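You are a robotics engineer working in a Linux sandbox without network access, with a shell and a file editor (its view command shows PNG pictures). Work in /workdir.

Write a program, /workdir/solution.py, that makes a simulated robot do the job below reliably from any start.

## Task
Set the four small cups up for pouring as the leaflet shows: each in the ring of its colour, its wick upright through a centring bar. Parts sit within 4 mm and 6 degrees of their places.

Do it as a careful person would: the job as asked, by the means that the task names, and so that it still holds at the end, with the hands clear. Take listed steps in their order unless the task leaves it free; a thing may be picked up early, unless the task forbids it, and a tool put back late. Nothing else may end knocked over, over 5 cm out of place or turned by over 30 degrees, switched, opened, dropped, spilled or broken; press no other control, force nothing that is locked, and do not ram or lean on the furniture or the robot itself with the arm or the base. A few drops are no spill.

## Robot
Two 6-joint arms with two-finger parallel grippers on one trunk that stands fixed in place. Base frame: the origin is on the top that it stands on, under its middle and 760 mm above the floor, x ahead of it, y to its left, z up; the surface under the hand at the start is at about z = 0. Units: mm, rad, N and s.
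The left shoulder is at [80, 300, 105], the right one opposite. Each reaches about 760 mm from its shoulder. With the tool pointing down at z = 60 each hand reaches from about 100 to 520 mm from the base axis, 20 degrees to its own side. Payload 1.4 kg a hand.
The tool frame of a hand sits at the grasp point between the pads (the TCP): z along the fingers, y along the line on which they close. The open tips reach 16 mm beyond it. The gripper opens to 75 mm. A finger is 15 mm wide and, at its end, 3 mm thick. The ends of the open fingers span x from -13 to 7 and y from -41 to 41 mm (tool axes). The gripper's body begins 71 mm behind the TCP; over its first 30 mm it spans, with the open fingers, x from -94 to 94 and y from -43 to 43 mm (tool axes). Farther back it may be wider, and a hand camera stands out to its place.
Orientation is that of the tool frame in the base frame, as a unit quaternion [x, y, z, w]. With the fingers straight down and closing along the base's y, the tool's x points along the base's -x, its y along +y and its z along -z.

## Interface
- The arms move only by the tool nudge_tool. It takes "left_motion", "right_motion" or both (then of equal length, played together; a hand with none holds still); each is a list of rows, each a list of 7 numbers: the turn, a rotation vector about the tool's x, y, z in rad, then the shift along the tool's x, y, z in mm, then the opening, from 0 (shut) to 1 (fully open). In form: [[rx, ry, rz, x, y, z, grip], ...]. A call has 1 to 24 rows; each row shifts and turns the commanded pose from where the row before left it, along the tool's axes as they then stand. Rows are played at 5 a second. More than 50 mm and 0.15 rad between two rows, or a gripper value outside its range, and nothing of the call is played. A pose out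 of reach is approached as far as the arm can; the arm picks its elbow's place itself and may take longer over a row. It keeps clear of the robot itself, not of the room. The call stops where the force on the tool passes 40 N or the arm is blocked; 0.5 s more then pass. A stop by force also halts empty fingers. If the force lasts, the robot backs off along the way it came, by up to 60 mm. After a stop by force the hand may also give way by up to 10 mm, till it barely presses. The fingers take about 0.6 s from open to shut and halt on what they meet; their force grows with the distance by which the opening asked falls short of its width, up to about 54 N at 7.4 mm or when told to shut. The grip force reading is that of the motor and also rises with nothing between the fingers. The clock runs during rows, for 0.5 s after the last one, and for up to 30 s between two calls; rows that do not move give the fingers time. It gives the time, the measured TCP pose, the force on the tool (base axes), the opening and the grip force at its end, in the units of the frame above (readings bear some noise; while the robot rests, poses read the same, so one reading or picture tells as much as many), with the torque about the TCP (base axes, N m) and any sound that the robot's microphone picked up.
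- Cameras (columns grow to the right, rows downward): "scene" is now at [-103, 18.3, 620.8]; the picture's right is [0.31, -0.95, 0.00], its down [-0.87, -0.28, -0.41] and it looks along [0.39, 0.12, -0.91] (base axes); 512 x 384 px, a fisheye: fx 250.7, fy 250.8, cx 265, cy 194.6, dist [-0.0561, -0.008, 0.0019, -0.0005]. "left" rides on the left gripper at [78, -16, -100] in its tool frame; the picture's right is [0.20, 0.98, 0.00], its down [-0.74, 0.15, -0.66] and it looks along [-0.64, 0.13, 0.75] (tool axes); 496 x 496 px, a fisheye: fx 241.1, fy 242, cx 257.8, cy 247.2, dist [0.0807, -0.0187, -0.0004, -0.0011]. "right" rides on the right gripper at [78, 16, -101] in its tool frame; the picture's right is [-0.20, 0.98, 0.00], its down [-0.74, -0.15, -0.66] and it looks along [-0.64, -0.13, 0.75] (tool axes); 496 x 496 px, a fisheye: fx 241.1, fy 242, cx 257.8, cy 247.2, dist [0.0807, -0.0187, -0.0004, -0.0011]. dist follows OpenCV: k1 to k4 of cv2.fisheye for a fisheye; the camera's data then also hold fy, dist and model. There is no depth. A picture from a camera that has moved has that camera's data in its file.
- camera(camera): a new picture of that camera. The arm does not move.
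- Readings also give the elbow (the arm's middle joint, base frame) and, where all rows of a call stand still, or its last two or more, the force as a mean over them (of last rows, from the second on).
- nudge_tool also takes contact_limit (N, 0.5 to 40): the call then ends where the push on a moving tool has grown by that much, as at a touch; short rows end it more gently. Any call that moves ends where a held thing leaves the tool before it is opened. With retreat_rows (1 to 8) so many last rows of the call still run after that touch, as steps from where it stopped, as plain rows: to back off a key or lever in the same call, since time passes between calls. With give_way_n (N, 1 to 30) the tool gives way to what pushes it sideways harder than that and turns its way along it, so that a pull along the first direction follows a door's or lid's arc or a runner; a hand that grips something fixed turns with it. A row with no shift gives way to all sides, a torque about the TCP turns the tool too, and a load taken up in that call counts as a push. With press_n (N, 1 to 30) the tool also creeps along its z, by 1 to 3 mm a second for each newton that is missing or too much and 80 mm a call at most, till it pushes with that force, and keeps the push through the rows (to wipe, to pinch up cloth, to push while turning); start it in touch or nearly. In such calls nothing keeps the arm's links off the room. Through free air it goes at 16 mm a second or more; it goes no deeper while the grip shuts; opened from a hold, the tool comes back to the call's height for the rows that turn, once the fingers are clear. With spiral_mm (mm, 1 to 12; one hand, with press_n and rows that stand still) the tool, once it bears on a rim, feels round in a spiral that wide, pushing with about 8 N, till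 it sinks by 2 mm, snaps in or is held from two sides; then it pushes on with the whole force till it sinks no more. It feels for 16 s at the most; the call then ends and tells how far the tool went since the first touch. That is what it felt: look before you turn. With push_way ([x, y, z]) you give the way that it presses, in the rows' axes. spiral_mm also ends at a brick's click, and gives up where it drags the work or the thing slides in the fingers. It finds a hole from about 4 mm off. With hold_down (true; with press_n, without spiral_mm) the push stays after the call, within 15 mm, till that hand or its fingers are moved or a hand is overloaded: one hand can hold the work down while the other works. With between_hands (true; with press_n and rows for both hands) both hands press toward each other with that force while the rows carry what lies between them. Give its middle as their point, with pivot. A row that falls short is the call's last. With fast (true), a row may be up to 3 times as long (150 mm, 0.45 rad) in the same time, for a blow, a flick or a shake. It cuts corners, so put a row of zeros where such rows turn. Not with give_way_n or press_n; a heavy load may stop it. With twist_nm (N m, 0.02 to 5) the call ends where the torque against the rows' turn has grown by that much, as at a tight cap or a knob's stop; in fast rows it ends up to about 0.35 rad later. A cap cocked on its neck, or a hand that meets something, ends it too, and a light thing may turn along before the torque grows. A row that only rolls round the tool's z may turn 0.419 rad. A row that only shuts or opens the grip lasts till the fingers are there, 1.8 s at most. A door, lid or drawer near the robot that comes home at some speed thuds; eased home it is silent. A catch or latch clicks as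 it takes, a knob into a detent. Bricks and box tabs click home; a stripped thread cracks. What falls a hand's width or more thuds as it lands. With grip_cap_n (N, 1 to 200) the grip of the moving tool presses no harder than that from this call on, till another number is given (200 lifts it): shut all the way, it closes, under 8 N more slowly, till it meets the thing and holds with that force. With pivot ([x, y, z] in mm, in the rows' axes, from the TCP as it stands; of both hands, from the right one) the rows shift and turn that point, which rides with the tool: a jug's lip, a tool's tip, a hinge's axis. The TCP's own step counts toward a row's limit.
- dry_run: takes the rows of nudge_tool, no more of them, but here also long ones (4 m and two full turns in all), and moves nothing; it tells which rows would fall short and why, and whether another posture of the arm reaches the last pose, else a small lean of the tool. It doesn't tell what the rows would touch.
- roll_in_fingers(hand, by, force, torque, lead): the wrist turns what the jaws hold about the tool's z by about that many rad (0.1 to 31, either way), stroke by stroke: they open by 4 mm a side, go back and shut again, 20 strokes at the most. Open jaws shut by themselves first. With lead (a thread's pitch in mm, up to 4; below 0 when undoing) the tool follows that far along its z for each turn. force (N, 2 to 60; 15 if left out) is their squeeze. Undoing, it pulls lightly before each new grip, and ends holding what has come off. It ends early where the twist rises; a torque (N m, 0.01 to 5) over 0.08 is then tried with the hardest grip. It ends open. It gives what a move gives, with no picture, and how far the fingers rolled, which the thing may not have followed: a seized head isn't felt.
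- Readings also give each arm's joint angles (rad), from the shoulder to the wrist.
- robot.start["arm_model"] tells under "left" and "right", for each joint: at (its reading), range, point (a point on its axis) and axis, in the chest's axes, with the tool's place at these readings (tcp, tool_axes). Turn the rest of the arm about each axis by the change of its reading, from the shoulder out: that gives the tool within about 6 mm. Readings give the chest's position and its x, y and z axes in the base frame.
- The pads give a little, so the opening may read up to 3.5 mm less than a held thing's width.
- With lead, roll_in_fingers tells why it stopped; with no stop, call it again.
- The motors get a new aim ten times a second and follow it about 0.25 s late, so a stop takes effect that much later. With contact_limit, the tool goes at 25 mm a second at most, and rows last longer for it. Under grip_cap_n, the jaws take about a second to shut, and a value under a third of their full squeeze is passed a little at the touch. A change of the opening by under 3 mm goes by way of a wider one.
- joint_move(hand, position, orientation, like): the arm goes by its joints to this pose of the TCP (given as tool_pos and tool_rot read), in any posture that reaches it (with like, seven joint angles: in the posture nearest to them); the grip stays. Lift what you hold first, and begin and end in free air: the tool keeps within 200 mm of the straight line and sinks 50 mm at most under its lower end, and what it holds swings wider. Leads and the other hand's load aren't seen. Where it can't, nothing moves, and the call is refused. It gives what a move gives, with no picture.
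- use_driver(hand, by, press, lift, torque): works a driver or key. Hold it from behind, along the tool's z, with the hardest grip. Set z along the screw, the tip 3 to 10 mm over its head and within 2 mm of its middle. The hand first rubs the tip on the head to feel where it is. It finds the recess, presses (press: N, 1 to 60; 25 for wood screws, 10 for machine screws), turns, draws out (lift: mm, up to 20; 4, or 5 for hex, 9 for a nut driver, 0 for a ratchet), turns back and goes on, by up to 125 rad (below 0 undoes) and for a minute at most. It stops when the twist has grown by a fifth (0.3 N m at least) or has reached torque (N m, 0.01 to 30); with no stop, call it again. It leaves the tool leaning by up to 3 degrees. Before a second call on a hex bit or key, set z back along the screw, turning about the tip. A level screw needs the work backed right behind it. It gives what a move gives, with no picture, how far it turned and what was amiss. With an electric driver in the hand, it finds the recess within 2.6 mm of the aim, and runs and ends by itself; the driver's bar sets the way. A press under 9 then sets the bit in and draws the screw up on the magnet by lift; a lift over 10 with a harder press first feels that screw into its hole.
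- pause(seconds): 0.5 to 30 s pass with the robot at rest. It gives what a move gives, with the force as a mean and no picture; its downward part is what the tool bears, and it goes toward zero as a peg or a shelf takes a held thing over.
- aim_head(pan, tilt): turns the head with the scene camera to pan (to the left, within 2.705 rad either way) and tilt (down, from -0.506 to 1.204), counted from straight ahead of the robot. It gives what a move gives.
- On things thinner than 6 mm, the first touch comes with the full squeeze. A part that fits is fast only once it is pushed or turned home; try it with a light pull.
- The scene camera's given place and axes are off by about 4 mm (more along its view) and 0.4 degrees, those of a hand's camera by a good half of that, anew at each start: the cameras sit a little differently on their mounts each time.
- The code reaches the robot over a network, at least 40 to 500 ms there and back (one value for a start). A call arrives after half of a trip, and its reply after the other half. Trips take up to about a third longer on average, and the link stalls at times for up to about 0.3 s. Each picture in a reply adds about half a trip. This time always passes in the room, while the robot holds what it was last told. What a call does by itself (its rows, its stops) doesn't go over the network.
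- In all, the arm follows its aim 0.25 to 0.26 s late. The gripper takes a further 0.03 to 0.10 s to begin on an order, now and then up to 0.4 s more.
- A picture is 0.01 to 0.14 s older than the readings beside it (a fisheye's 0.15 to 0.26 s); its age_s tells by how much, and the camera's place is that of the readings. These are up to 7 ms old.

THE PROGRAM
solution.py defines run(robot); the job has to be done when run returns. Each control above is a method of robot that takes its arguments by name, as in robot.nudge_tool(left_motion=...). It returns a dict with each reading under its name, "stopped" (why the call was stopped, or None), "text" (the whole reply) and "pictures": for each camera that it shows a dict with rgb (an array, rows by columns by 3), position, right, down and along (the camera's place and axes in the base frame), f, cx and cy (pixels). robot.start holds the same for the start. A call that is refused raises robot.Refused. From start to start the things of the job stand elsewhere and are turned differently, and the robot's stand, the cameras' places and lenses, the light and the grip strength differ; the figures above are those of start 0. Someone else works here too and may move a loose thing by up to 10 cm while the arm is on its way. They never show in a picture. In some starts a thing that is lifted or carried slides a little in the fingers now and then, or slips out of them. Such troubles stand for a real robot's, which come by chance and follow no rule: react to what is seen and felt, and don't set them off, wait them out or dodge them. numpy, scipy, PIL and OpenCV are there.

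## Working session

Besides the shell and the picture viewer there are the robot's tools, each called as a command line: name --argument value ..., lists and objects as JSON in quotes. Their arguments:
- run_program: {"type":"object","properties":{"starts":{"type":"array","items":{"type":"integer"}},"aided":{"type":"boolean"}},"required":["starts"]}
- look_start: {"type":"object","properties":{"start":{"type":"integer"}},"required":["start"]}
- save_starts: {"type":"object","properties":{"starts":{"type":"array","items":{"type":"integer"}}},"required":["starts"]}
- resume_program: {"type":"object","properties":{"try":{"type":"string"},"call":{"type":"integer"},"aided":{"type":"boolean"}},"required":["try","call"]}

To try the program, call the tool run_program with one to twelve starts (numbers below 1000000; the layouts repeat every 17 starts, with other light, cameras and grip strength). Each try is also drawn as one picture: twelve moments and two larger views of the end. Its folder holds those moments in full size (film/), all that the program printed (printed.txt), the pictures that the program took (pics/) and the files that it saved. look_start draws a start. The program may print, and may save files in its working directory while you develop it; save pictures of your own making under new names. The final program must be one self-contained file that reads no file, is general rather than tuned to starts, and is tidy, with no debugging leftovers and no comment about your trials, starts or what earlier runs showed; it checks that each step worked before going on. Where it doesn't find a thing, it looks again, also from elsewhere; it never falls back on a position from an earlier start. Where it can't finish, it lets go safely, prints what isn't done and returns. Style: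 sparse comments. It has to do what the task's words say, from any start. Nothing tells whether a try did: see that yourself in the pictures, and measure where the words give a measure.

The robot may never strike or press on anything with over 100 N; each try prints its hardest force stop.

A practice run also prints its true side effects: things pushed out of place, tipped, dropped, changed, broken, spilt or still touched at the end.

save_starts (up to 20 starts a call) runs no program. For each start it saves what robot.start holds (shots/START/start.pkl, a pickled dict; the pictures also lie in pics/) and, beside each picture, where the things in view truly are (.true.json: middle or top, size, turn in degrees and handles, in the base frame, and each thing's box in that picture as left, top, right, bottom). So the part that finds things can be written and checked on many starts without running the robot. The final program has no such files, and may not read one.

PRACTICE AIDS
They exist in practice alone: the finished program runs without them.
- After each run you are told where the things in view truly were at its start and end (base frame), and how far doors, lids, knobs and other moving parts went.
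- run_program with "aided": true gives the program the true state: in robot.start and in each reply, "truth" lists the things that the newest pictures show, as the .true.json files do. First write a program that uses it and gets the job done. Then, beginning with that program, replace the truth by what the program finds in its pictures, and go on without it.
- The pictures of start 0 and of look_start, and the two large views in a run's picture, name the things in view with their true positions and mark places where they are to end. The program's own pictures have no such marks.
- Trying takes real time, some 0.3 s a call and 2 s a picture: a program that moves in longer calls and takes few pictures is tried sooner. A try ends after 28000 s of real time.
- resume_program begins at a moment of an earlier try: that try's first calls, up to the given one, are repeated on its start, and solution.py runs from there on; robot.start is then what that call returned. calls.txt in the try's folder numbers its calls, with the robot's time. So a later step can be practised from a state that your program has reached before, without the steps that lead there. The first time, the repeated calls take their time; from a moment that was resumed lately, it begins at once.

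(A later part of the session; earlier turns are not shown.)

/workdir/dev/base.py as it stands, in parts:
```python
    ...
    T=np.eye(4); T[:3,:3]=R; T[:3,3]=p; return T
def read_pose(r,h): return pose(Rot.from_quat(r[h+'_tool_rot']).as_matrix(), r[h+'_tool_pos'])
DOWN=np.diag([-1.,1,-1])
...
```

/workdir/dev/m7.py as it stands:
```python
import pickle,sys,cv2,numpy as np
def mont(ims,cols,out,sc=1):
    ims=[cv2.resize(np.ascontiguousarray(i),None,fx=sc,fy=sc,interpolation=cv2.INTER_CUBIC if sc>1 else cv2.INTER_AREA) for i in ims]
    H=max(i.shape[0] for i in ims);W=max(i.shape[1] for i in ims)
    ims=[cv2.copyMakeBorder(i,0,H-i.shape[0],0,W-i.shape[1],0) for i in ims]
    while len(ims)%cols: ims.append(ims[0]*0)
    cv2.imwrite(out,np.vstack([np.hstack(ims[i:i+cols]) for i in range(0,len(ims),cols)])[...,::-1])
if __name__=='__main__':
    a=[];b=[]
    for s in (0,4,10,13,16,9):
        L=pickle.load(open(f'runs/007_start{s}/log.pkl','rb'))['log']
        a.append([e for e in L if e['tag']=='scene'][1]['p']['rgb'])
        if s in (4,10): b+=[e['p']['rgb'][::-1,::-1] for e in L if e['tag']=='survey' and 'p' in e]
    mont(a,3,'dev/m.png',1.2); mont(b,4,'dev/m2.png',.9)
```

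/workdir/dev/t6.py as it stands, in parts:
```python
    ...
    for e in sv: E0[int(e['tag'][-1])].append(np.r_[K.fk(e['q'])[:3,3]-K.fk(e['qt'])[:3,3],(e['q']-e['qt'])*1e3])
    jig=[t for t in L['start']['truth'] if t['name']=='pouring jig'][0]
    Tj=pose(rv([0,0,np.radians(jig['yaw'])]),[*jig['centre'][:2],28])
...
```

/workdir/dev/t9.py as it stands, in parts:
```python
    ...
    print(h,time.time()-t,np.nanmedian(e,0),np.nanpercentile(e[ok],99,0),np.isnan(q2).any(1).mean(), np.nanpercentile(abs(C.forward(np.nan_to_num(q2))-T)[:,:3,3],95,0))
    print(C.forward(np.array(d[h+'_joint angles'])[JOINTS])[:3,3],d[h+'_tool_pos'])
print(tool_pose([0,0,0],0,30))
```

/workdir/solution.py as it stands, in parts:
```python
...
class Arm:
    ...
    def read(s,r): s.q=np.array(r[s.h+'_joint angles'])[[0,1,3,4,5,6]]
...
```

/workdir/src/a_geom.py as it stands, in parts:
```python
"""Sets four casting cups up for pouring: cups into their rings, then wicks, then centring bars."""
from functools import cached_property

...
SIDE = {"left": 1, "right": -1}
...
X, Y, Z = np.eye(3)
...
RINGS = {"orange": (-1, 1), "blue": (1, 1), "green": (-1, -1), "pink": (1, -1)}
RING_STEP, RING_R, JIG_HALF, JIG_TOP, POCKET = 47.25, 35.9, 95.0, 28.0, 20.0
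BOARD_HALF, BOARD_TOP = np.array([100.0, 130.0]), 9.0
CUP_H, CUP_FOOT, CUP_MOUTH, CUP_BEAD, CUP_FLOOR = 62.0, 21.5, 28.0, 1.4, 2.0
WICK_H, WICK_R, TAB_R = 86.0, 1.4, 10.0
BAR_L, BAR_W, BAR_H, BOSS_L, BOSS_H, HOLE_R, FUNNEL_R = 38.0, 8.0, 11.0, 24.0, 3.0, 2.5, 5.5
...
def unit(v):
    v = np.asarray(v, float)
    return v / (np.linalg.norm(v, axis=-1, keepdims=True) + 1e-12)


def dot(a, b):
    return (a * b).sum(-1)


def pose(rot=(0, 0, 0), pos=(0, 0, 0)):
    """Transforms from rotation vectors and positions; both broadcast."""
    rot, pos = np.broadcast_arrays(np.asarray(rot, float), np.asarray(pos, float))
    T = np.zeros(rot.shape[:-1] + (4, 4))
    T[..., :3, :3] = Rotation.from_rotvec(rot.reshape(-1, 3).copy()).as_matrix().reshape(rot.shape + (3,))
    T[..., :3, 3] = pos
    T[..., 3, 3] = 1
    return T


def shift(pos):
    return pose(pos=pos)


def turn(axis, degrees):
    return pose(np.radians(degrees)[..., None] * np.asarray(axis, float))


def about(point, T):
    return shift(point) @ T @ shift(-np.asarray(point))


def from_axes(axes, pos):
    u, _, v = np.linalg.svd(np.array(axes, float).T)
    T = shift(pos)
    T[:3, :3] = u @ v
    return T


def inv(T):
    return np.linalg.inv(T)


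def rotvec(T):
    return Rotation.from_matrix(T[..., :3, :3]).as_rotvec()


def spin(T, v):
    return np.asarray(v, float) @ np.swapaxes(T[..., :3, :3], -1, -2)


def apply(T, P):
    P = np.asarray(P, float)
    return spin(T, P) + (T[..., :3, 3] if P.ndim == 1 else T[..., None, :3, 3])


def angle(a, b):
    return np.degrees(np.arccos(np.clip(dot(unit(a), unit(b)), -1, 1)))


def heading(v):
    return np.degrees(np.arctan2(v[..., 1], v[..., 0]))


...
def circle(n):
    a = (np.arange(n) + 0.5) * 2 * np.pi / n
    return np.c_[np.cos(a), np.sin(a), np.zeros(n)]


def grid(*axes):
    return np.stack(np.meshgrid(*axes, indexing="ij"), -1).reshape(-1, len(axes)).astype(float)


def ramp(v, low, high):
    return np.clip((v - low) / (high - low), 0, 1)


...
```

View /workdir/dev/m.png

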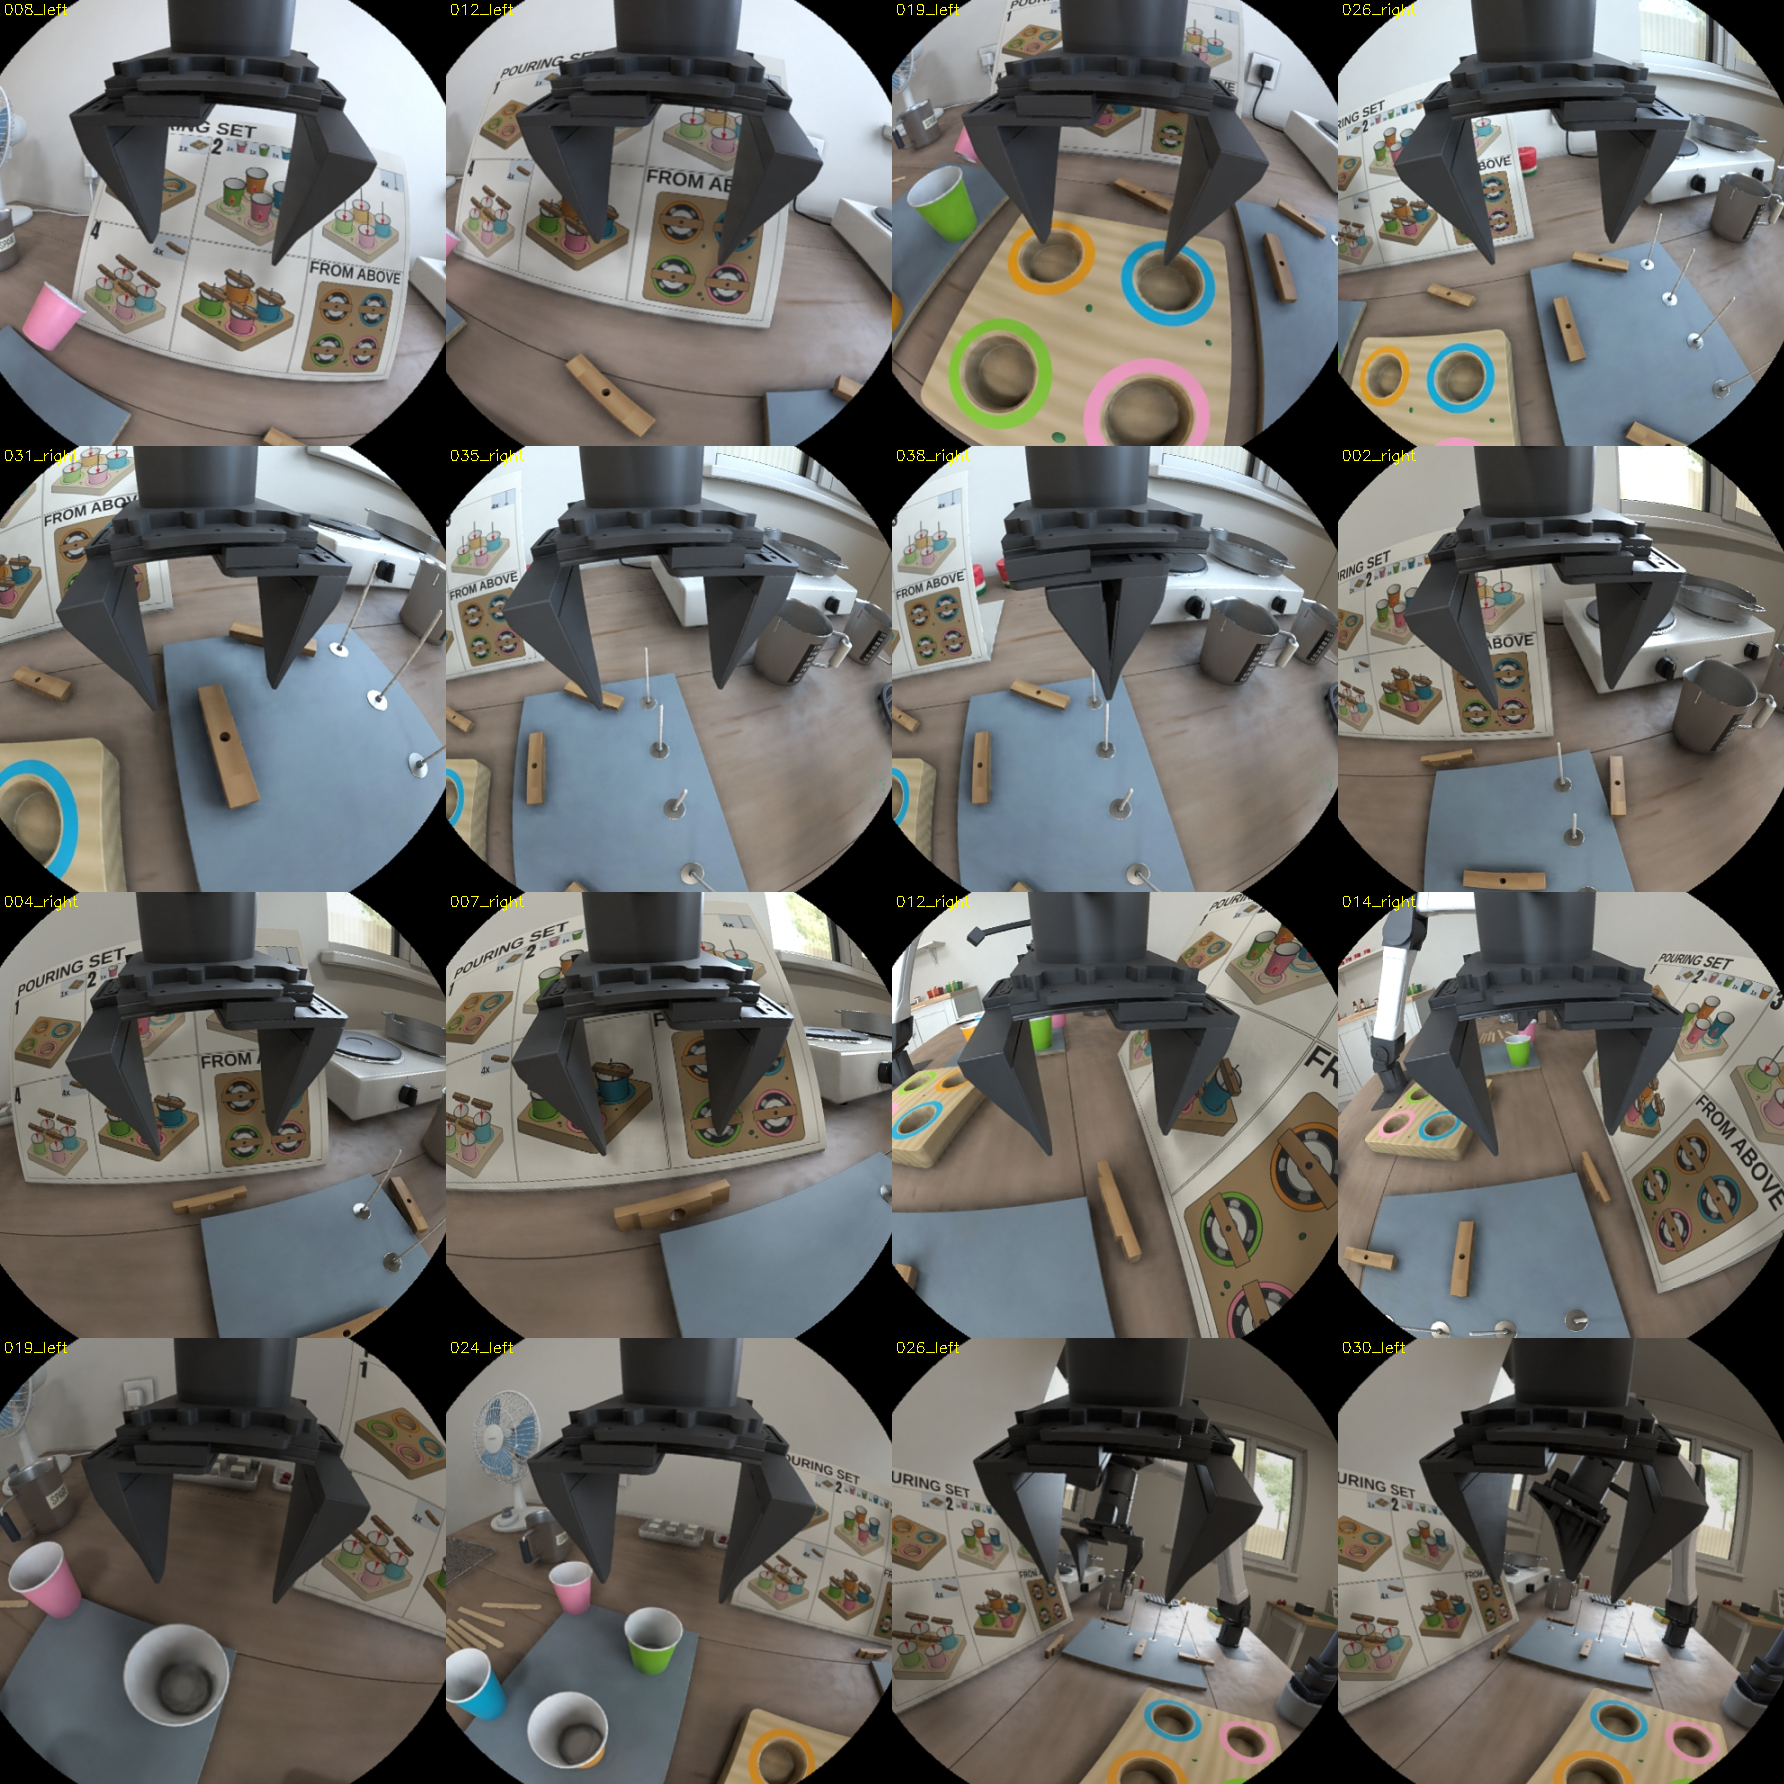

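```bash
cd /workdir; cat > src/b_view.py <<'E'
def box(low, high, step):
    """Points on the faces of a box."""
    P = grid(*[np.linspace(a, b, int(np.ceil((b - a) / step)) + 1) for a, b in zip(low, high)])
    return P[((P == low) | (P == high)).any(1)]


def hand_parts(hand, width):
    """Convex parts of a hand in its tool frame: two fingers, body, wrist and camera."""
    levels = np.array([16, 11, 6, 0, -7, -14, -22, -30, -38, -46, -54, -62.0])
    backs = np.interp(-levels, [-16, -6, 36, 62], [-3, -13, -47, -92])
    thick = np.interp(-levels, [-16, 14, 55], [3, 7, 24])
    finger = np.vstack([box((b, width / 2, z), (7, width / 2 + t, z), 9) for z, b, t in zip(levels, backs, thick)])
    wrist = np.vstack([circle(16) * 36 + [-44, 0, z] for z in range(-110, -230, -16)])
    camera = box((64, -31, -128), (96, -1, -94), 11) * [1, SIDE[hand], 1]
    return [finger, finger * [1, -1, 1], box((-94, -45, -101), (11, 45, -62), 14), wrist, camera]


# ---------------------------------------------------------------- pictures

class View:
    """A fisheye picture, its camera's pose, its colour maps and the pixels that nothing known hides."""

    def __init__(self, picture, T):
        self.T = T
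        self.focal = np.array([picture["f"], picture["fy"]])
        self.middle = np.array([picture["cx"], picture["cy"]])
        self.lens = np.r_[picture["dist"][::-1], 1]
        self.rgb = cv2.GaussianBlur(picture["rgb"].astype(np.float32), (0, 0), 0.5)
        light = self.rgb.mean(-1)
        self.open = cv2.erode(np.float32(cv2.blur(light, (9, 9)) > 6), np.ones((15, 15)))
        red, green, blue = cv2.split(self.rgb / (3 * light[..., None] + 30))
        a, b = red - green, green - blue
        around = cv2.medianBlur(np.uint8(light), 9).astype(np.float32)
        self.maps = {
            "green": ramp(b - a, 0.12, 0.22) * ramp(-a, 0, 0.04) * ramp(a + b, 0, 0.04),
            "orange": ramp(b, 0.125, 0.19) * ramp(a, -0.02, 0.02),
            "pink": ramp(a - b, 0.035, 0.08) * ramp(-b, -0.01, 0.015) * ramp(a, 0, 0.03) * ramp(-a, -0.26, -0.21),
            "blue": ramp(-a, 0.075, 0.13) * ramp(-b, 0, 0.03) * ramp(b - a, 0.01, 0.04),
            "pale": ramp(-np.hypot(a, b), -0.07, -0.035),
            "slate": ramp(-a - b, -0.04, 0.03),
            "wood": 16 * b,
            "wood spots": 16 * (b - cv2.blur(b, (25, 25))) * (a > 0) * (b > 0.06),
            "thin": 6 * np.abs(light - around) / (around + 20),
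            "shade": -2 * np.log(light + 15),
        }

    @property
    def eye(self):
        return self.T[:3, 3]

    def project(self, P):
        c = (P - self.eye) @ self.T[:3, :3]
        r = np.hypot(c[..., 0], c[..., 1]) + 1e-9
        t = np.arctan2(r, c[..., 2])
        t *= np.polyval(self.lens, np.minimum(t * t, 2))
        return self.middle + self.focal * c[..., :2] * (t / r)[..., None]

    def rays(self, uv):
        d = (uv - self.middle) / self.focal
        r = t = np.linalg.norm(d, axis=-1, keepdims=True) + 1e-9
        for _ in range(8):
            t = r / np.polyval(self.lens, t * t)
        return spin(self.T, np.concatenate([d * np.sin(t) / r, np.cos(t)], -1))

    def on_level(self, uv, z):
        rays = self.rays(uv)
        return self.eye + rays * ((z - self.eye[2]) / np.minimum(rays[..., 2], -0.02))[..., None]

    def sample(self, image, uv):
        image = self.maps[image] if isinstance(image, str) else image
        n = uv.size // 2
        table = np.resize(np.float32(uv), (n // 1024 + 1, 1024, 2))
        values = cv2.remap(image, table, None, cv2.INTER_LINEAR)
        return values.reshape((-1,) + image.shape[2:])[:n].reshape(uv.shape[:-1] + image.shape[2:])

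    def probe(self, image, P):
        """An image's values at points in the room, and whether the points are in sight."""
        uv = self.project(P)
        return self.sample(image, uv), self.sample(self.open, uv)

    def without(self, parts, margin=2):
        """This view with the outlines of convex parts blanked."""
        view = copy(self)
        view.open = self.open.copy()
        for P in parts:
            P = P[(P - self.eye) @ self.T[:3, 2] > 5]
            if len(P) > 2:
                outline = cv2.convexHull(np.int32(np.round(self.project(P))))
                cv2.fillConvexPoly(view.open, outline, 0)
                cv2.polylines(view.open, [outline], True, 0, 2 * margin)
        return view


def ridge(middle, left, right):
    """How far a colour stands out from both of its neighbours, as a share of their brightness."""
    return np.sqrt(np.maximum(dot(middle - left, middle - right), 0)) / ((left + right).mean(-1) / 2 + 25)


def find_edges(view, P, along, out, cue, reach):
    """For points on a model's edges: the picture's matching edge point, the normal and a weight."""
    uv = view.project(P)
    tangent = unit(view.project(P + 0.1 * along) - uv)
    normal = tangent[:, ::-1] * [1, -1]
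    normal *= np.where(dot(view.project(P + 0.1 * out) - uv, normal) < 0, -1, 1)[:, None]
    steps = np.arange(-reach - 5, reach + 5.1, 0.5)
    line = uv[:, None] + steps[:, None] * normal[:, None]
    rgb = sum(view.sample(view.rgb, line + k * tangent[:, None]) for k in (-1, 0, 1)) / 3
    if cue == "ridge":
        half = np.clip(WICK_R * view.focal[0] / np.linalg.norm(P - view.eye, axis=1).mean(), 0.5, 3)
        rgb = gaussian_filter1d(rgb, half, axis=1)
        gap = int(2 * half + 3.5)
        response = strength = ridge(rgb, np.roll(rgb, gap, 1), np.roll(rgb, -gap, 1))
    else:
        response = np.linalg.norm(gaussian_filter1d(rgb, 1.3, axis=1, order=1), axis=-1)
        strength = 5 * response / (rgb.mean((1, 2))[:, None] + 25)
    strength = strength / (strength + 0.08)
    if cue in view.maps:
        value = view.sample(cue, line)
        strength = strength * ramp(np.roll(value, 4, 1) - np.roll(value, -4, 1), 0.03, 0.35)
    before, after = np.roll(response, 1, 1), np.roll(response, -1, 1)
    clear = view.sample(view.open, line) > 0.9
    strength = strength * (response >= before) * (response > after) * (np.abs(steps) <= reach) * clear
    pick = np.arange(len(P)), np.argmax(strength * np.exp(-(steps / reach) ** 2), 1)
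    fine = 0.25 * (before - after)[pick] / np.minimum((before + after - 2 * response)[pick], -1e-6)
    seen = clear[:, len(steps) // 2]
    return uv + normal * (steps[pick[1]] + np.clip(fine, -0.3, 0.3))[:, None], normal, strength[pick] * seen, seen


Fit = namedtuple("Fit", "T support seen information")


def fit_edges(thing, views, T, slack, frame=np.eye(4), reaches=(6, 4, 3, 2, 2)):
    """Fits a thing's edges to pictures. slack is the spread of T in mm and degrees along frame's axes."""
    pivot = shift(apply(T, thing.middle)) @ pose(rotvec(frame))
    scale = np.r_[slack[:3], np.radians(slack[3:])]

    def moved(x):
        return pivot @ pose((x * scale)[..., 3:], (x * scale)[..., :3]) @ inv(pivot) @ T

    x = np.zeros(6)
    for reach in reaches:
        now, matches = moved(x), []
        for view in views:
            for P, along, out, cue, weight in thing.edges(apply(inv(now), view.eye)):
                if len(P):
                    along, out = (spin(now, np.broadcast_to(v, P.shape)) for v in (along, out))
                    found = find_edges(view, apply(now, P), along, out, cue, reach)
                    matches.append((view, P, *found[:2], found[2] * weight, found[3] * weight, np.full(len(P), weight)))
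        strength, seen, weights = (np.concatenate(column) for column in list(zip(*matches))[4:])
        for _ in range(3):
            tries = moved(x + np.vstack([np.zeros(6), 1e-3 * np.eye(6)]))
            errors = np.hstack([dot(view.project(apply(tries, P)) - uv, normal) for view, P, uv, normal, *_ in matches])
            J = (errors[1:] - errors[0]) / 1e-3
            trust = strength / (1 + (errors[0] / (0.25 * reach)) ** 2) ** 2 / (0.3 * reach) ** 2
            information = (J * trust) @ J.T + np.eye(6)
            x = x - np.linalg.solve(information, (J * trust) @ errors[0] + x)
    support = (strength * np.exp(-errors[0] ** 2)).sum() / (seen.sum() + 1e-6)
    return Fit(moved(x), support, seen.sum() / weights.sum(), information / np.outer(scale, scale))


def climb(thing, views, T, spread, rng, settle=lambda T: T, keep=120, rounds=9):
    """Improves the most promising of many poses by random steps; returns them best first, with scores."""
    def rate(T):
        return sum(thing.score(view, T) for view in views) / len(views) + thing.likelihood(T)

    T = T[np.argsort(-rate(T))[:keep]]
    for k in range(rounds):
        x = rng.normal(size=(len(T), 24, 6)) * (rng.random((len(T), 24, 6)) < 0.6) * spread * 0.78 ** k
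        x[:, 0] = 0
        tries = settle(about(apply(T, thing.middle)[:, None], pose(np.radians(x[..., 3:]), x[..., :3])) @ T[:, None])
        scores = rate(tries.reshape(-1, 4, 4)).reshape(len(T), -1)
        T, scores = tries[np.arange(len(T)), scores.argmax(1)], scores.max(1)
    order = np.argsort(-scores)
    return T[order], scores[order]


def propose(thing, view, near, radius, rng, settle, count):
    """Resting poses that put some point of a thing on pixels that look like it."""
    weight = np.clip(view.maps[thing.seed] - 0.25, 0, 0.5) * view.open
    uv = np.argwhere(weight > 0)[:, ::-1]
    close = np.linalg.norm(view.on_level(uv, thing.middle[2])[:, :2] - near[:2], axis=1) < radius + 60
    if not close.any():
        return np.zeros((0, 4, 4))
    chance = np.float64(weight[weight > 0][close])
    uv = rng.choice(uv[close], count, p=chance / chance.sum())
    T = turn(Z, rng.uniform(0, 360, count)) @ rng.choice(thing.rests, count)
    spots = rng.choice(thing.spots, count)[:, None]
    for _ in range(3):
        P = apply(T, spots)[:, 0]
        T[:, :3, 3] += view.on_level(uv, P[:, 2]) - P
        T = settle(T)
    return T[np.linalg.norm(apply(T, thing.middle)[:, :2] - near[:2], axis=1) < radius]
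E
cat > src/c_things.py <<'E'
# ---------------------------------------------------------------- things

class Thing:
    """A model: middle, hull, resting poses, a coarse score in a picture and edges for a fine fit."""
    rests = np.eye(4)[None]
    T = None

    @property
    def centre(self):
        return apply(self.T, self.middle)

    @property
    def outline(self):
        return apply(self.T, self.hull)

    def likelihood(self, T):
        up = T[..., 2, None, :3]
        return -0.06 * ramp(angle(up, self.rests[:, 2, :3]).min(-1), 0, 10)


def facing(T, view):
    """Round things turned about their own z so that x points toward the camera, and the camera in that frame."""
    eye = ((view.eye - T[:, :3, 3])[:, None] @ T[:, :3, :3])[:, 0]
    return T @ turn(Z, heading(eye)), np.c_[np.hypot(eye[:, 0], eye[:, 1]), np.zeros(len(eye)), eye[:, 2]]


class Jig(Thing):
    name, seed, middle = "jig", "green", np.zeros(3)
    half, top = np.array([JIG_HALF, JIG_HALF]), JIG_TOP
    rings = {colour: RING_STEP * np.array([*corner, 0]) for colour, corner in RINGS.items()}
    hull = box((-JIG_HALF, -JIG_HALF, -JIG_TOP), (JIG_HALF, JIG_HALF, 0), 32)
    spots = rings["green"] + circle(24) * (RING_R - 4)

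    def score(self, view, T):
        found = [view.probe(colour, apply(T, at + circle(12) * (RING_R - 4))) for colour, at in self.rings.items()]
        return np.mean([(value * seen).mean(-1) for value, seen in found], 0)

    def edges(self, eye):
        out = circle(56)
        return [(at + out * RING_R, np.cross(Z, out), out, colour, 1.0) for colour, at in self.rings.items()]


class Board(Thing):
    name, seed, middle = "board", "slate", np.zeros(3)
    half, top = BOARD_HALF, BOARD_TOP
    hull = box((*-half, -top), (*half, 0), 32)
    spots = grid(np.linspace(-0.8, 0.8, 5), np.linspace(-0.8, 0.8, 5), [0]) * [*half, 0]
    out = np.repeat([X, -X, Y, -Y], 14, 0)
    border = (out + np.cross(Z, out) * np.tile(np.linspace(-0.92, 0.92, 14), 4)[:, None]) * [*half, 0]

    def score(self, view, T):
        inner, seen = view.probe("slate", apply(T, np.vstack([self.border[::2] - 7 * self.out[::2], self.spots])))
        outer, also = view.probe("slate", apply(T, self.border[::2] + 9 * self.out[::2]))
        return ((1.5 * inner - 0.5) * seen).mean(-1) - 0.7 * (outer * also).mean(-1)

    def edges(self, eye):
        return [(self.border, np.cross(Z, self.out), self.out, "slate", 1.0)]


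class Cup(Thing):
    middle = CUP_H / 2 * Z
    taper = (CUP_MOUTH - CUP_FOOT) / CUP_H
    rests = turn(Y, [0, 0, 97 - 14, 83, 83, 180, 17, 57])
    hull = np.vstack([circle(20) * r + h * Z for r, h in
                      ((CUP_FOOT, 0), (23.7, 21), (25.8, 41), (CUP_MOUTH + CUP_BEAD, CUP_H - 1))])
    spots = hull[20:60]

    def __init__(self, colour):
        self.colour = self.seed = colour
        self.name = colour + " cup"

    def wall(self, degrees, height):
        out = spin(turn(Z, degrees), X)
        return out * (CUP_FOOT + self.taper * height)[..., None] + height[..., None] * Z, unit(out - self.taper * Z)

    def score(self, view, T):
        T, eye = facing(T, view)
        P, normal = self.wall(*grid([-70, -42, -14, 14, 42, 70], [5, 21, 38, 54]).T)
        tint, seen = view.probe(self.colour, apply(T, P))
        wall = np.maximum(dot(unit(eye[:, None] - P), normal), 0) * (tint - 0.45) * seen
        above = eye[:, 2, None, None] > CUP_H / 2
        P = np.vstack([circle(8), circle(3) * 0.4]) * np.where(above, CUP_MOUTH - 4, CUP_FOOT - 4) + above * CUP_H * Z
        pale, seen = view.probe("pale", apply(T, P))
        end = np.abs(unit(eye[:, None] - P)[..., 2]) * (pale - 0.6) * seen
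        return 2.5 * wall.mean(-1) + end.mean(-1) * np.where(above[:, 0, 0], 0.9, 0.5)

    def edges(self, eye):
        out = circle(44)
        along = np.cross(Z, out)
        limit = (CUP_FOOT + self.taper * eye[2]) / (np.hypot(*eye[:2]) + 1e-6)
        front = out @ unit(eye * [1, 1, 0]) > limit + 0.08
        back = out @ unit(eye * [1, 1, 0]) < limit - 0.08
        bead = out * CUP_MOUTH + (CUP_H - CUP_BEAD) * Z
        side = unit(np.cross(eye - bead, along))
        side *= np.sign(dot(side, out * np.sign(eye[2] - CUP_H) - front[:, None] * Z))[:, None]
        rim, foot = bead + CUP_BEAD * side, out * CUP_FOOT
        groups = [(rim[front], along[front], -side[front], self.colour, 1.0),
                  (foot[front], along[front], -Z, self.colour, 0.7)]
        if eye[2] > CUP_H:
            groups.append((rim[~front], along[~front], side[~front], None, 1.0))
        if eye[2] < 0:
            groups.append((foot[back], along[back], out[back], None, 0.7))
        if abs(limit) < 0.8:
            P, normal = self.wall(*grid(heading(eye) + np.degrees(np.arccos(limit)) * np.array([-1, 1]),
                                        np.linspace(4, 50, 9)).T)
            groups.append((P, unit(Z + self.taper * normal), normal, self.colour, 1.0))
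        return groups


class Wick(Thing):
    name, seed, middle = "wick", "thin", WICK_H / 2 * Z
    rests = turn(Y, [0, 0, 0, 95.7])
    spots = np.linspace(10, WICK_H, 20)[:, None] * Z
    hull = np.vstack([circle(12) * TAB_R, *[circle(3) * WICK_R + P for P in spots[::-2]]])

    def score(self, view, T):
        T, eye = facing(T, view)
        stem = np.r_[np.linspace(12, WICK_H - 2, 12), WICK_H + 5, WICK_H + 9][:, None] * Z
        gap = (WICK_R + 2.2 * np.linalg.norm(eye, axis=1) / view.focal[0])[:, None, None] * Y
        middle, seen = view.probe(view.rgb, apply(T, stem))
        sides = [view.probe(view.rgb, apply(T, stem + k * gap))[0] for k in (-1, 1)]
        line = (np.tanh(ridge(middle, *sides) / 0.16) - 0.15) * seen
        inner, seen = view.probe(view.rgb, apply(T, circle(8) * (TAB_R - 3)))
        outer = view.probe(view.rgb, apply(T, circle(8) * (TAB_R + 3)))[0]
        tab = np.tanh(np.linalg.norm(inner - outer, axis=-1) / (outer.mean(-1) + 25) / 0.2) * seen
        return 0.8 * line[:, :12].mean(-1) - 0.15 * line[:, 12:].mean(-1) + 0.35 * np.sort(tab)[:, :6].mean(-1)

    def edges(self, eye):
        across, out = unit(np.cross(eye, Z)), circle(24)
        return [(np.linspace(14, WICK_H - 3, 24)[:, None] * Z, Z, across, "ridge", 1.0),
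                (WICK_H * Z[None] - unit(eye * [1, 1, 0]) * WICK_R / 2, across, Z, None, 3.0),
                (out * TAB_R + 0.3 * Z, np.cross(Z, out), out, None, 0.6)]


class Bar(Thing):
    name, seed, middle = "bar", "wood spots", np.array([0, 0, 6.0])
    rests = turn(X, [0, 0, 0, 0, 90, 180])
    spots = grid(np.linspace(-34, 34, 18), [-3, 3], [7])
    profile = np.array([[-BAR_L, 0, BAR_H], [BAR_L, 0, BAR_H], [BAR_L, 0, BOSS_H], [BOSS_L, 0, BOSS_H],
                        [BOSS_L, 0, 0], [-BOSS_L, 0, 0], [-BOSS_L, 0, BOSS_H], [-BAR_L, 0, BOSS_H]])
    hull = np.vstack([grid(np.linspace(-BAR_L, BAR_L, 9), [-BAR_W, BAR_W], [BOSS_H, BAR_H]),
                      grid(np.linspace(-BOSS_L, BOSS_L, 7), [-BAR_W, BAR_W], [0])])

    def score(self, view, T):
        eye = unit(((view.eye - apply(T, self.middle))[:, None] @ T[:, :3, :3]))
        across = unit(np.cross(eye, X))
        blur = 1.6 * np.linalg.norm(view.eye - T[:, :3, 3], axis=1)[:, None, None] / view.focal[0] + 0.5
        half = (np.abs(across) @ [0, BAR_W, 4.8])[..., None]
        axis = np.linspace(-32, 32, 8)[:, None] * X + 6.3 * Z
        ends = np.array([[-1], [1]]) * X
        stretch = blur / np.maximum(np.linalg.norm(eye[..., 1:], axis=-1, keepdims=True), 0.3) + 3 * np.abs(eye[..., :1])
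        steps = []
        for P, out, gap in ((axis + across * half, across, blur), (axis - across * half, -across, blur),
                            (ends * BAR_L + 7 * Z, ends, stretch)):
            inner, seen = view.probe("wood", apply(T, P - gap * out))
            outer, also = view.probe("wood", apply(T, P + gap * out))
            steps.append((np.tanh(2 * (inner - outer)) * seen * also).mean(-1))
        face = np.where(eye[..., 2:] > 0, BAR_H, 0) * Z
        shade, seen = view.probe("shade", apply(T, face + np.array([0, -10, 10])[:, None] * X))
        hole = np.tanh(shade[:, 0] - shade[:, 1:].max(-1)) * seen.min(-1) * ramp(np.abs(eye[:, 0, 2]), 0.1, 0.4)
        return 0.2 * (steps[0] + steps[1]) + 0.2 * np.minimum(steps[0], steps[1]) + 0.25 * steps[2] + 0.3 * hole

    def edges(self, eye):
        corners = self.profile
        runs = np.roll(corners, -1, 0) - corners
        normals = unit(np.cross(runs, Y))
        lines = [(corner + k * BAR_W * Y, run, normal, k * Y)
                 for corner, run, normal in zip(corners, runs, normals) for k in (-1, 1)]
        lines += [(corners[i] - BAR_W * Y, 2 * BAR_W * Y, normals[i], normals[i - 1]) for i in (0, 1, 2, 4, 5, 7)]
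        rows = []
        for start, run, first, second in lines:
            count = int(np.ceil(np.linalg.norm(run) / 3.5))
            rows += [(start + run * (i + 0.5) / count, unit(run), first, second) for i in range(count)]
        P, along, first, second = np.swapaxes(rows, 0, 1)
        sight = unit(eye - P)
        way = np.abs(P + np.arange(2, 20, 2)[:, None, None] * sight - BAR_H * Z)
        sunk = (P + np.arange(2, 20, 2)[:, None, None] * sight)[..., 2] < BAR_H
        hidden = (sunk & (way[..., 1] < BAR_W) & (way[..., 0] < BAR_L)
                  & (way[..., 2] < np.where(way[..., 0] < BOSS_L, BAR_H, BAR_H - BOSS_H))).any(0)
        one, two = dot(sight, first), dot(sight, second)
        outline = (one * two < 0) & ~hidden
        crease = (np.minimum(one, two) > 0.2) & ~hidden
        out = circle(14)
        groups = [(P[outline], along[outline], (first + second)[outline], "wood", 1.0),
                  (P[crease], along[crease], first[crease], None, 0.3)]
        if abs(unit(eye - self.middle)[2]) > 0.25:
            hole = out * HOLE_R + BAR_H * Z if eye[2] > 0 else out * FUNNEL_R
            groups.append((hole, np.cross(Z, out), out, "shade", 0.8))
        return groups
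E
sed -i 's/^from functools import cached_property/from collections import namedtuple\nfrom copy import copy/' src/a_geom.py
python - <<'E'
import re
p='/workdir/src/a_geom.py';s=open(p).read()
s=s.replace('''def about(point, T):
    return shift(point) @ T @ shift(-np.asarray(point))''','''def about(point, T):
    return shift(point) @ T @ shift(-np.asarray(point))''')
s=s.replace('''def shift(pos):
    return pose(pos=pos)''','''def shift(pos):
    T = np.zeros(np.shape(pos)[:-1] + (4, 4)) + np.eye(4)
    T[..., :3, 3] = pos
    return T''')
open(p,'w').write(s)
E
cat > build.sh <<'E'
#!/bin/bash
# ./build.sh [final]  -> solution.py ; always refreshes dev/lib.py
cd /workdir
python - "$1" <<'P'
import glob,sys
s="\n\n\n".join(open(f).read().strip("\n") for f in sorted(glob.glob("src/?_*.py")))+"\n"
open("dev/lib.py","w").write(s)
if sys.argv[1]=="final": open("solution.py","w").write(s)
elif sys.argv[1]=="dev": open("solution.py","w").write(s+"\n\n"+open("dev/wrap.py").read())
P
E
chmod +x build.sh; ./build.sh; cd dev; python -c "import lib"
```

```text
(no output)
```

```bash
cd /workdir; cat > dev/util.py <<'E'
from lib import *
import lib,pickle,glob,time,sys
from m7 import mont
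np.set_printoptions(precision=2,suppress=True,linewidth=200)
def camT(p): return from_axes([p['right'],p['down'],p['along']],p['position'])
def toolT(r,h): return pose(Rotation.from_quat(r[h+'_tool_rot']).as_rotvec(),r[h+'_tool_pos'])
def handview(p,r,h,T=None,width=None):
    v=View(p,camT(p)); t=toolT(r,h)
    v=v.without([apply(t,P) for P in hand_parts(h,r[h+'_width'] if width is None else width)[:4]],4)
    if T is not None: v.T=T
    return v
def draw(view,things,sc=2,im=None,found=False):
    if im is None: im=cv2.resize(np.uint8(np.clip(view.rgb*(0.6+0.4*view.open[...,None]),0,255)),None,fx=sc,fy=sc,interpolation=cv2.INTER_CUBIC)
    for th,T in things:
        for P,al,out,cue,w in th.edges(apply(inv(T),view.eye)):
            if not len(P): continue
            for u in view.project(apply(T,P)):
                cv2.circle(im,tuple(np.int32(np.round(((u+.5)*sc-.5)*8))),5,(255,0,0),-1,cv2.LINE_AA,3)
    return im
def crop(view,th,T,size=300,pad=1.25):
    uv=view.project(apply(T,th.hull)); c=(uv.min(0)+uv.max(0))/2; r=np.ptp(uv,axis=0).max()/2*pad+4
    s=size/2/r; M=np.array([[s,0,size/2-s*c[0]],[0,s,size/2-s*c[1]]])
    im=cv2.warpAffine(np.uint8(np.clip(view.rgb*(0.7+0.3*view.open[...,None]),0,255)),M,(size,size),flags=cv2.INTER_CUBIC)
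    for P,al,out,cue,w in th.edges(apply(inv(T),view.eye)):
        if not len(P): continue
        for u in view.project(apply(T,P)):
            cv2.circle(im,tuple(np.int32(np.round(((u-c)*s+size/2)*8))),6,(255,0,0),-1,cv2.LINE_AA,3)
    return np.ascontiguousarray(im[::-1,::-1] if view.rgb.shape[0]==496 else im)
def label(im,t,y=12):
    cv2.putText(im,t,(2,y),0,.4,(0,0,0),3);cv2.putText(im,t,(2,y),0,.4,(255,255,0),1);return im
rng=np.random.default_rng(0)
def jig_in(view,T0):
    J=Jig(); x=rng.normal(size=(3000,6))*[20,20,10,2,2,4]
    T,s=climb(J,[view],about(T0[:3,3],pose(np.radians(x[:,3:]),x[:,:3]))@T0,np.array([5,5,5,2,2,2]),rng,keep=20)
    return fit_edges(J,[view],T[0],np.array([30,30,30,10,10,10])),s[0]
def true_jig(truth):
    t=[t for t in truth if t['name']=='pouring jig'][0]
    return shift([*t['centre'][:2],28])@turn(Z,t['yaw'])
E
cat > dev/u1.py <<'E'
from util import *
ims=[]
for run in ('006_start1','006_start16'):
    L=pickle.load(open(f'../runs/{run}/log.pkl','rb')); TJ=true_jig(L['start']['truth']); out=[]
    for e in L['rec']:
        if e['p'] is None: continue
        t=time.time(); v=handview(e['p'],e['r'],e['h']); t1=time.time(); f,s=jig_in(v,TJ)
        print(e['h'],'%.2f %.2f sup %.2f seen %.2f score %.2f'%(t1-t,time.time()-t1,f.support,f.seen,s),f.T[:3,3]-TJ[:3,3],np.sqrt(np.diag(inv(f.information)))*[1,1,1,57,57,57])
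        if len(ims)<4 and len(out)%7==0: ims.append(draw(v,[(Jig(),f.T)])[::-1,::-1])
        out.append(f)
    pickle.dump(out,open(f'fit_{run}.pkl','wb'))
mont(ims,2,'m.png',.8)
E
cd dev; python u1.py | awk 'NR%4==0'
```

```text
left 0.03 0.08 sup 0.75 seen 0.95 score 0.96 [ -4.1  -18.81   0.49] [0.07 0.07 0.14 0.15 0.15 0.05]
left 0.03 0.08 sup 0.71 seen 0.73 score 0.75 [ -5.66 -11.32   1.52] [0.14 0.15 0.23 0.16 0.21 0.13]
left 0.03 0.09 sup 0.77 seen 0.92 score 0.92 [-6.39 -8.95  1.51] [0.08 0.1  0.22 0.17 0.17 0.06]
left 0.03 0.08 sup 0.76 seen 0.67 score 0.69 [ -5.82 -15.14   3.22] [0.12 0.17 0.26 0.22 0.19 0.12]
left 0.03 0.09 sup 0.75 seen 0.81 score 0.85 [ -1.57 -15.56   6.28] [0.12 0.1  0.2  0.15 0.13 0.08]
right 0.03 0.14 sup 0.76 seen 0.92 score 0.94 [-2.53  0.35  1.05] [0.08 0.08 0.16 0.15 0.14 0.06]
right 0.03 0.08 sup 0.78 seen 1.00 score 1.00 [0.98 3.52 0.33] [0.09 0.08 0.19 0.18 0.16 0.07]
right 0.03 0.08 sup 0.76 seen 1.00 score 1.00 [1.67 6.36 0.77] [0.09 0.09 0.19 0.16 0.14 0.07]
right 0.03 0.08 sup 0.81 seen 0.75 score 0.79 [4.13 3.83 1.11] [0.12 0.13 0.21 0.15 0.16 0.1 ]
right 0.03 0.09 sup 0.77 seen 0.79 score 0.83 [1.16 2.89 0.1 ] [0.08 0.08 0.18 0.16 0.15 0.06]
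right 0.04 0.11 sup 0.77 seen 0.83 score 0.87 [1.21 1.32 0.82] [0.08 0.07 0.14 0.12 0.11 0.06]
left 0.03 0.08 sup 0.77 seen 0.90 score 0.92 [-4.98 -0.94  5.33] [0.07 0.07 0.15 0.15 0.13 0.05]
left 0.04 0.08 sup 0.76 seen 0.83 score 0.87 [-5.93 -7.89  5.04] [0.08 0.1  0.13 0.1  0.11 0.07]
left 0.03 0.09 sup 0.77 seen 0.78 score 0.81 [-9.91 -0.98  3.15] [0.09 0.14 0.19 0.13 0.14 0.09]
left 0.03 0.09 sup 0.78 seen 0.96 score 0.98 [-3.81 -1.28  4.6 ] [0.08 0.07 0.16 0.15 0.16 0.06]
left 0.04 0.09 sup 0.79 seen 0.97 score 0.98 [-3.02 -3.27  3.74] [0.08 0.07 0.17 0.15 0.15 0.06]
right 0.03 0.08 sup 0.73 seen 0.97 score 1.00 [5.01 2.97 3.14] [0.08 0.09 0.21 0.18 0.16 0.06]
right 0.04 0.08 sup 0.75 seen 0.92 score 0.92 [ 2.17 -0.76  0.45] [0.09 0.08 0.15 0.15 0.13 0.06]
right 0.04 0.09 sup 0.75 seen 0.88 score 0.86 [5.06 3.92 1.1 ] [0.11 0.13 0.2  0.15 0.14 0.08]
right 0.03 0.09 sup 0.72 seen 1.00 score 1.00 [4.87 5.02 3.01] [0.08 0.1  0.2  0.15 0.13 0.06]
right 0.04 0.09 sup 0.76 seen 0.92 score 0.94 [4.08 1.43 1.52] [0.11 0.09 0.16 0.13 0.11 0.07]
right 0.04 0.09 sup 0.73 seen 0.95 score 1.00 [3.16 2.22 1.58] [0.1  0.08 0.13 0.12 0.1  0.07]
```

View /workdir/dev/m.png

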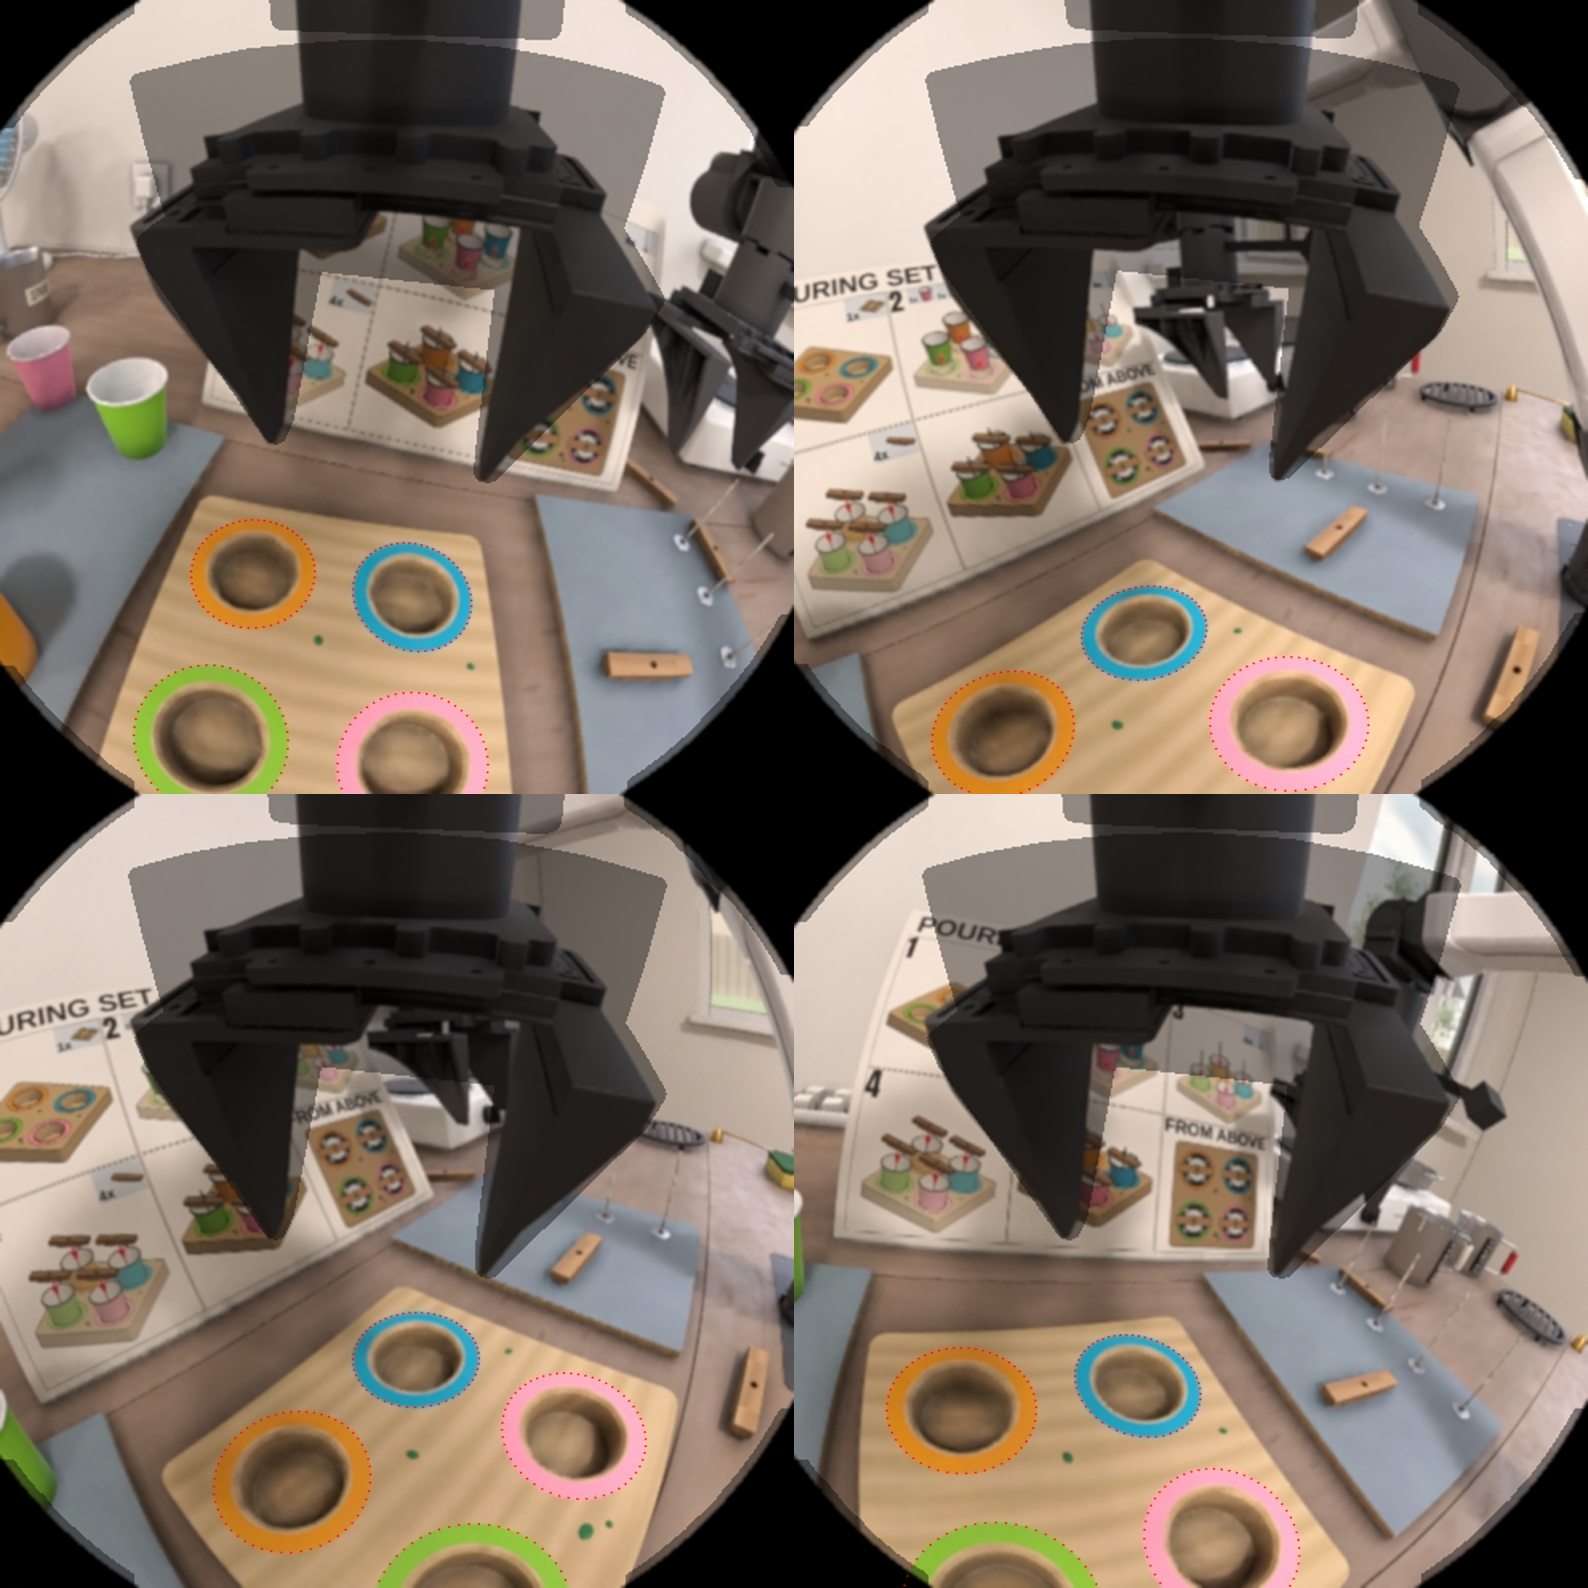

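```bash
cd /workdir/dev; cat > u2.py <<'E'
from util import *
V=[]
for run in ('006_start1','006_start16'):
    L=pickle.load(open(f'../runs/{run}/log.pkl','rb')); F=pickle.load(open(f'fit_{run}.pkl','rb'))
    for e,f in zip([e for e in L['rec'] if e['p'] is not None],F):
        v=handview(e['p'],e['r'],e['h']); v.T=inv(f.T)@v.T; V.append(v)
def offs(v,P,al,out,cue,reach=3):
    al=np.broadcast_to(al,P.shape);out=np.broadcast_to(out,P.shape)
    uv,n,s,seen=find_edges(v,P,al,out,cue,reach); u0=v.project(P); g=dot(v.project(P+out*.1)-u0,n)*10
    return (dot(uv-u0,n)/g)[s>.4],np.degrees(np.arcsin(dot(unit(v.eye-P),out)))[s>.4]
for o in (X,-X,Y,-Y):
    t=np.cross(Z,o); P=o*95+np.linspace(-75,75,30)[:,None]*t
    d,a=np.hstack([offs(v,P,t,o,None) for v in V])
    print(o,[('%d'%lo,'%.2f'%np.median(d[(a>lo)&(a<lo+15)]),((a>lo)&(a<lo+15)).sum()) for lo in (-75,-60,-45,-30,-15) if ((a>lo)&(a<lo+15)).sum()>20])
c=circle(56)
for col,at in Jig.rings.items():
    d,a=np.hstack([offs(v,at+c*RING_R,np.cross(Z,c),c,col) for v in V]); d2,a=np.hstack([offs(v,at+c*27.7,np.cross(Z,c),-c,col) for v in V])
    print(col,'outer %.2f inner %.2f'%(RING_R+np.median(d),27.7-np.median(d2)),np.percentile(d,[16,84]))
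# unwrap far pocket wall
ims=[]
for v in V[::3]:
    at=min(Jig.rings.values(),key=lambda a:abs(angle(v.eye-a,Z)-30)); h=heading(at-v.eye)
    g=grid(np.arange(2,-32,-.15),np.arange(-50,50,.5)); P=at+spin(turn(Z,h+g[:,1]),X)*24.6+g[:,:1]*Z
    im=np.uint8(np.clip(v.sample(v.rgb,v.project(P))*1.5,0,255)).reshape(-1,200,3)
    for z in range(0,32,5): im[int((2+z)/.15),:14]=(255,0,0)
    ims.append(label(im,'%.0f'%angle(v.eye-at,Z)))
mont(ims[:24],8,'m.png',1)
E
python u2.py
```

```text
[1. 0. 0.] [('-60', '-0.36', np.int64(263)), ('-45', '-0.19', np.int64(901)), ('-30', '0.01', np.int64(543)), ('-15', '0.40', np.int64(523))]
[-1. -0. -0.] [('-60', '-0.32', np.int64(67)), ('-45', '-0.12', np.int64(794)), ('-30', '-0.04', np.int64(673)), ('-15', '-0.10', np.int64(479))]
[0. 1. 0.] [('-60', '-0.05', np.int64(339)), ('-45', '-0.10', np.int64(1875)), ('-30', '-0.22', np.int64(387))]
[-0. -1. -0.] [('-45', '-0.34', np.int64(47)), ('-30', '-0.14', np.int64(580)), ('-15', '0.29', np.int64(646))]
orange outer 35.97 inner 27.88 [-0.08  0.25]
blue outer 35.85 inner 28.10 [-0.2   0.06]
green outer 35.90 inner 27.81 [-0.11  0.11]
pink outer 36.19 inner 26.34 [0.05 0.48]
```

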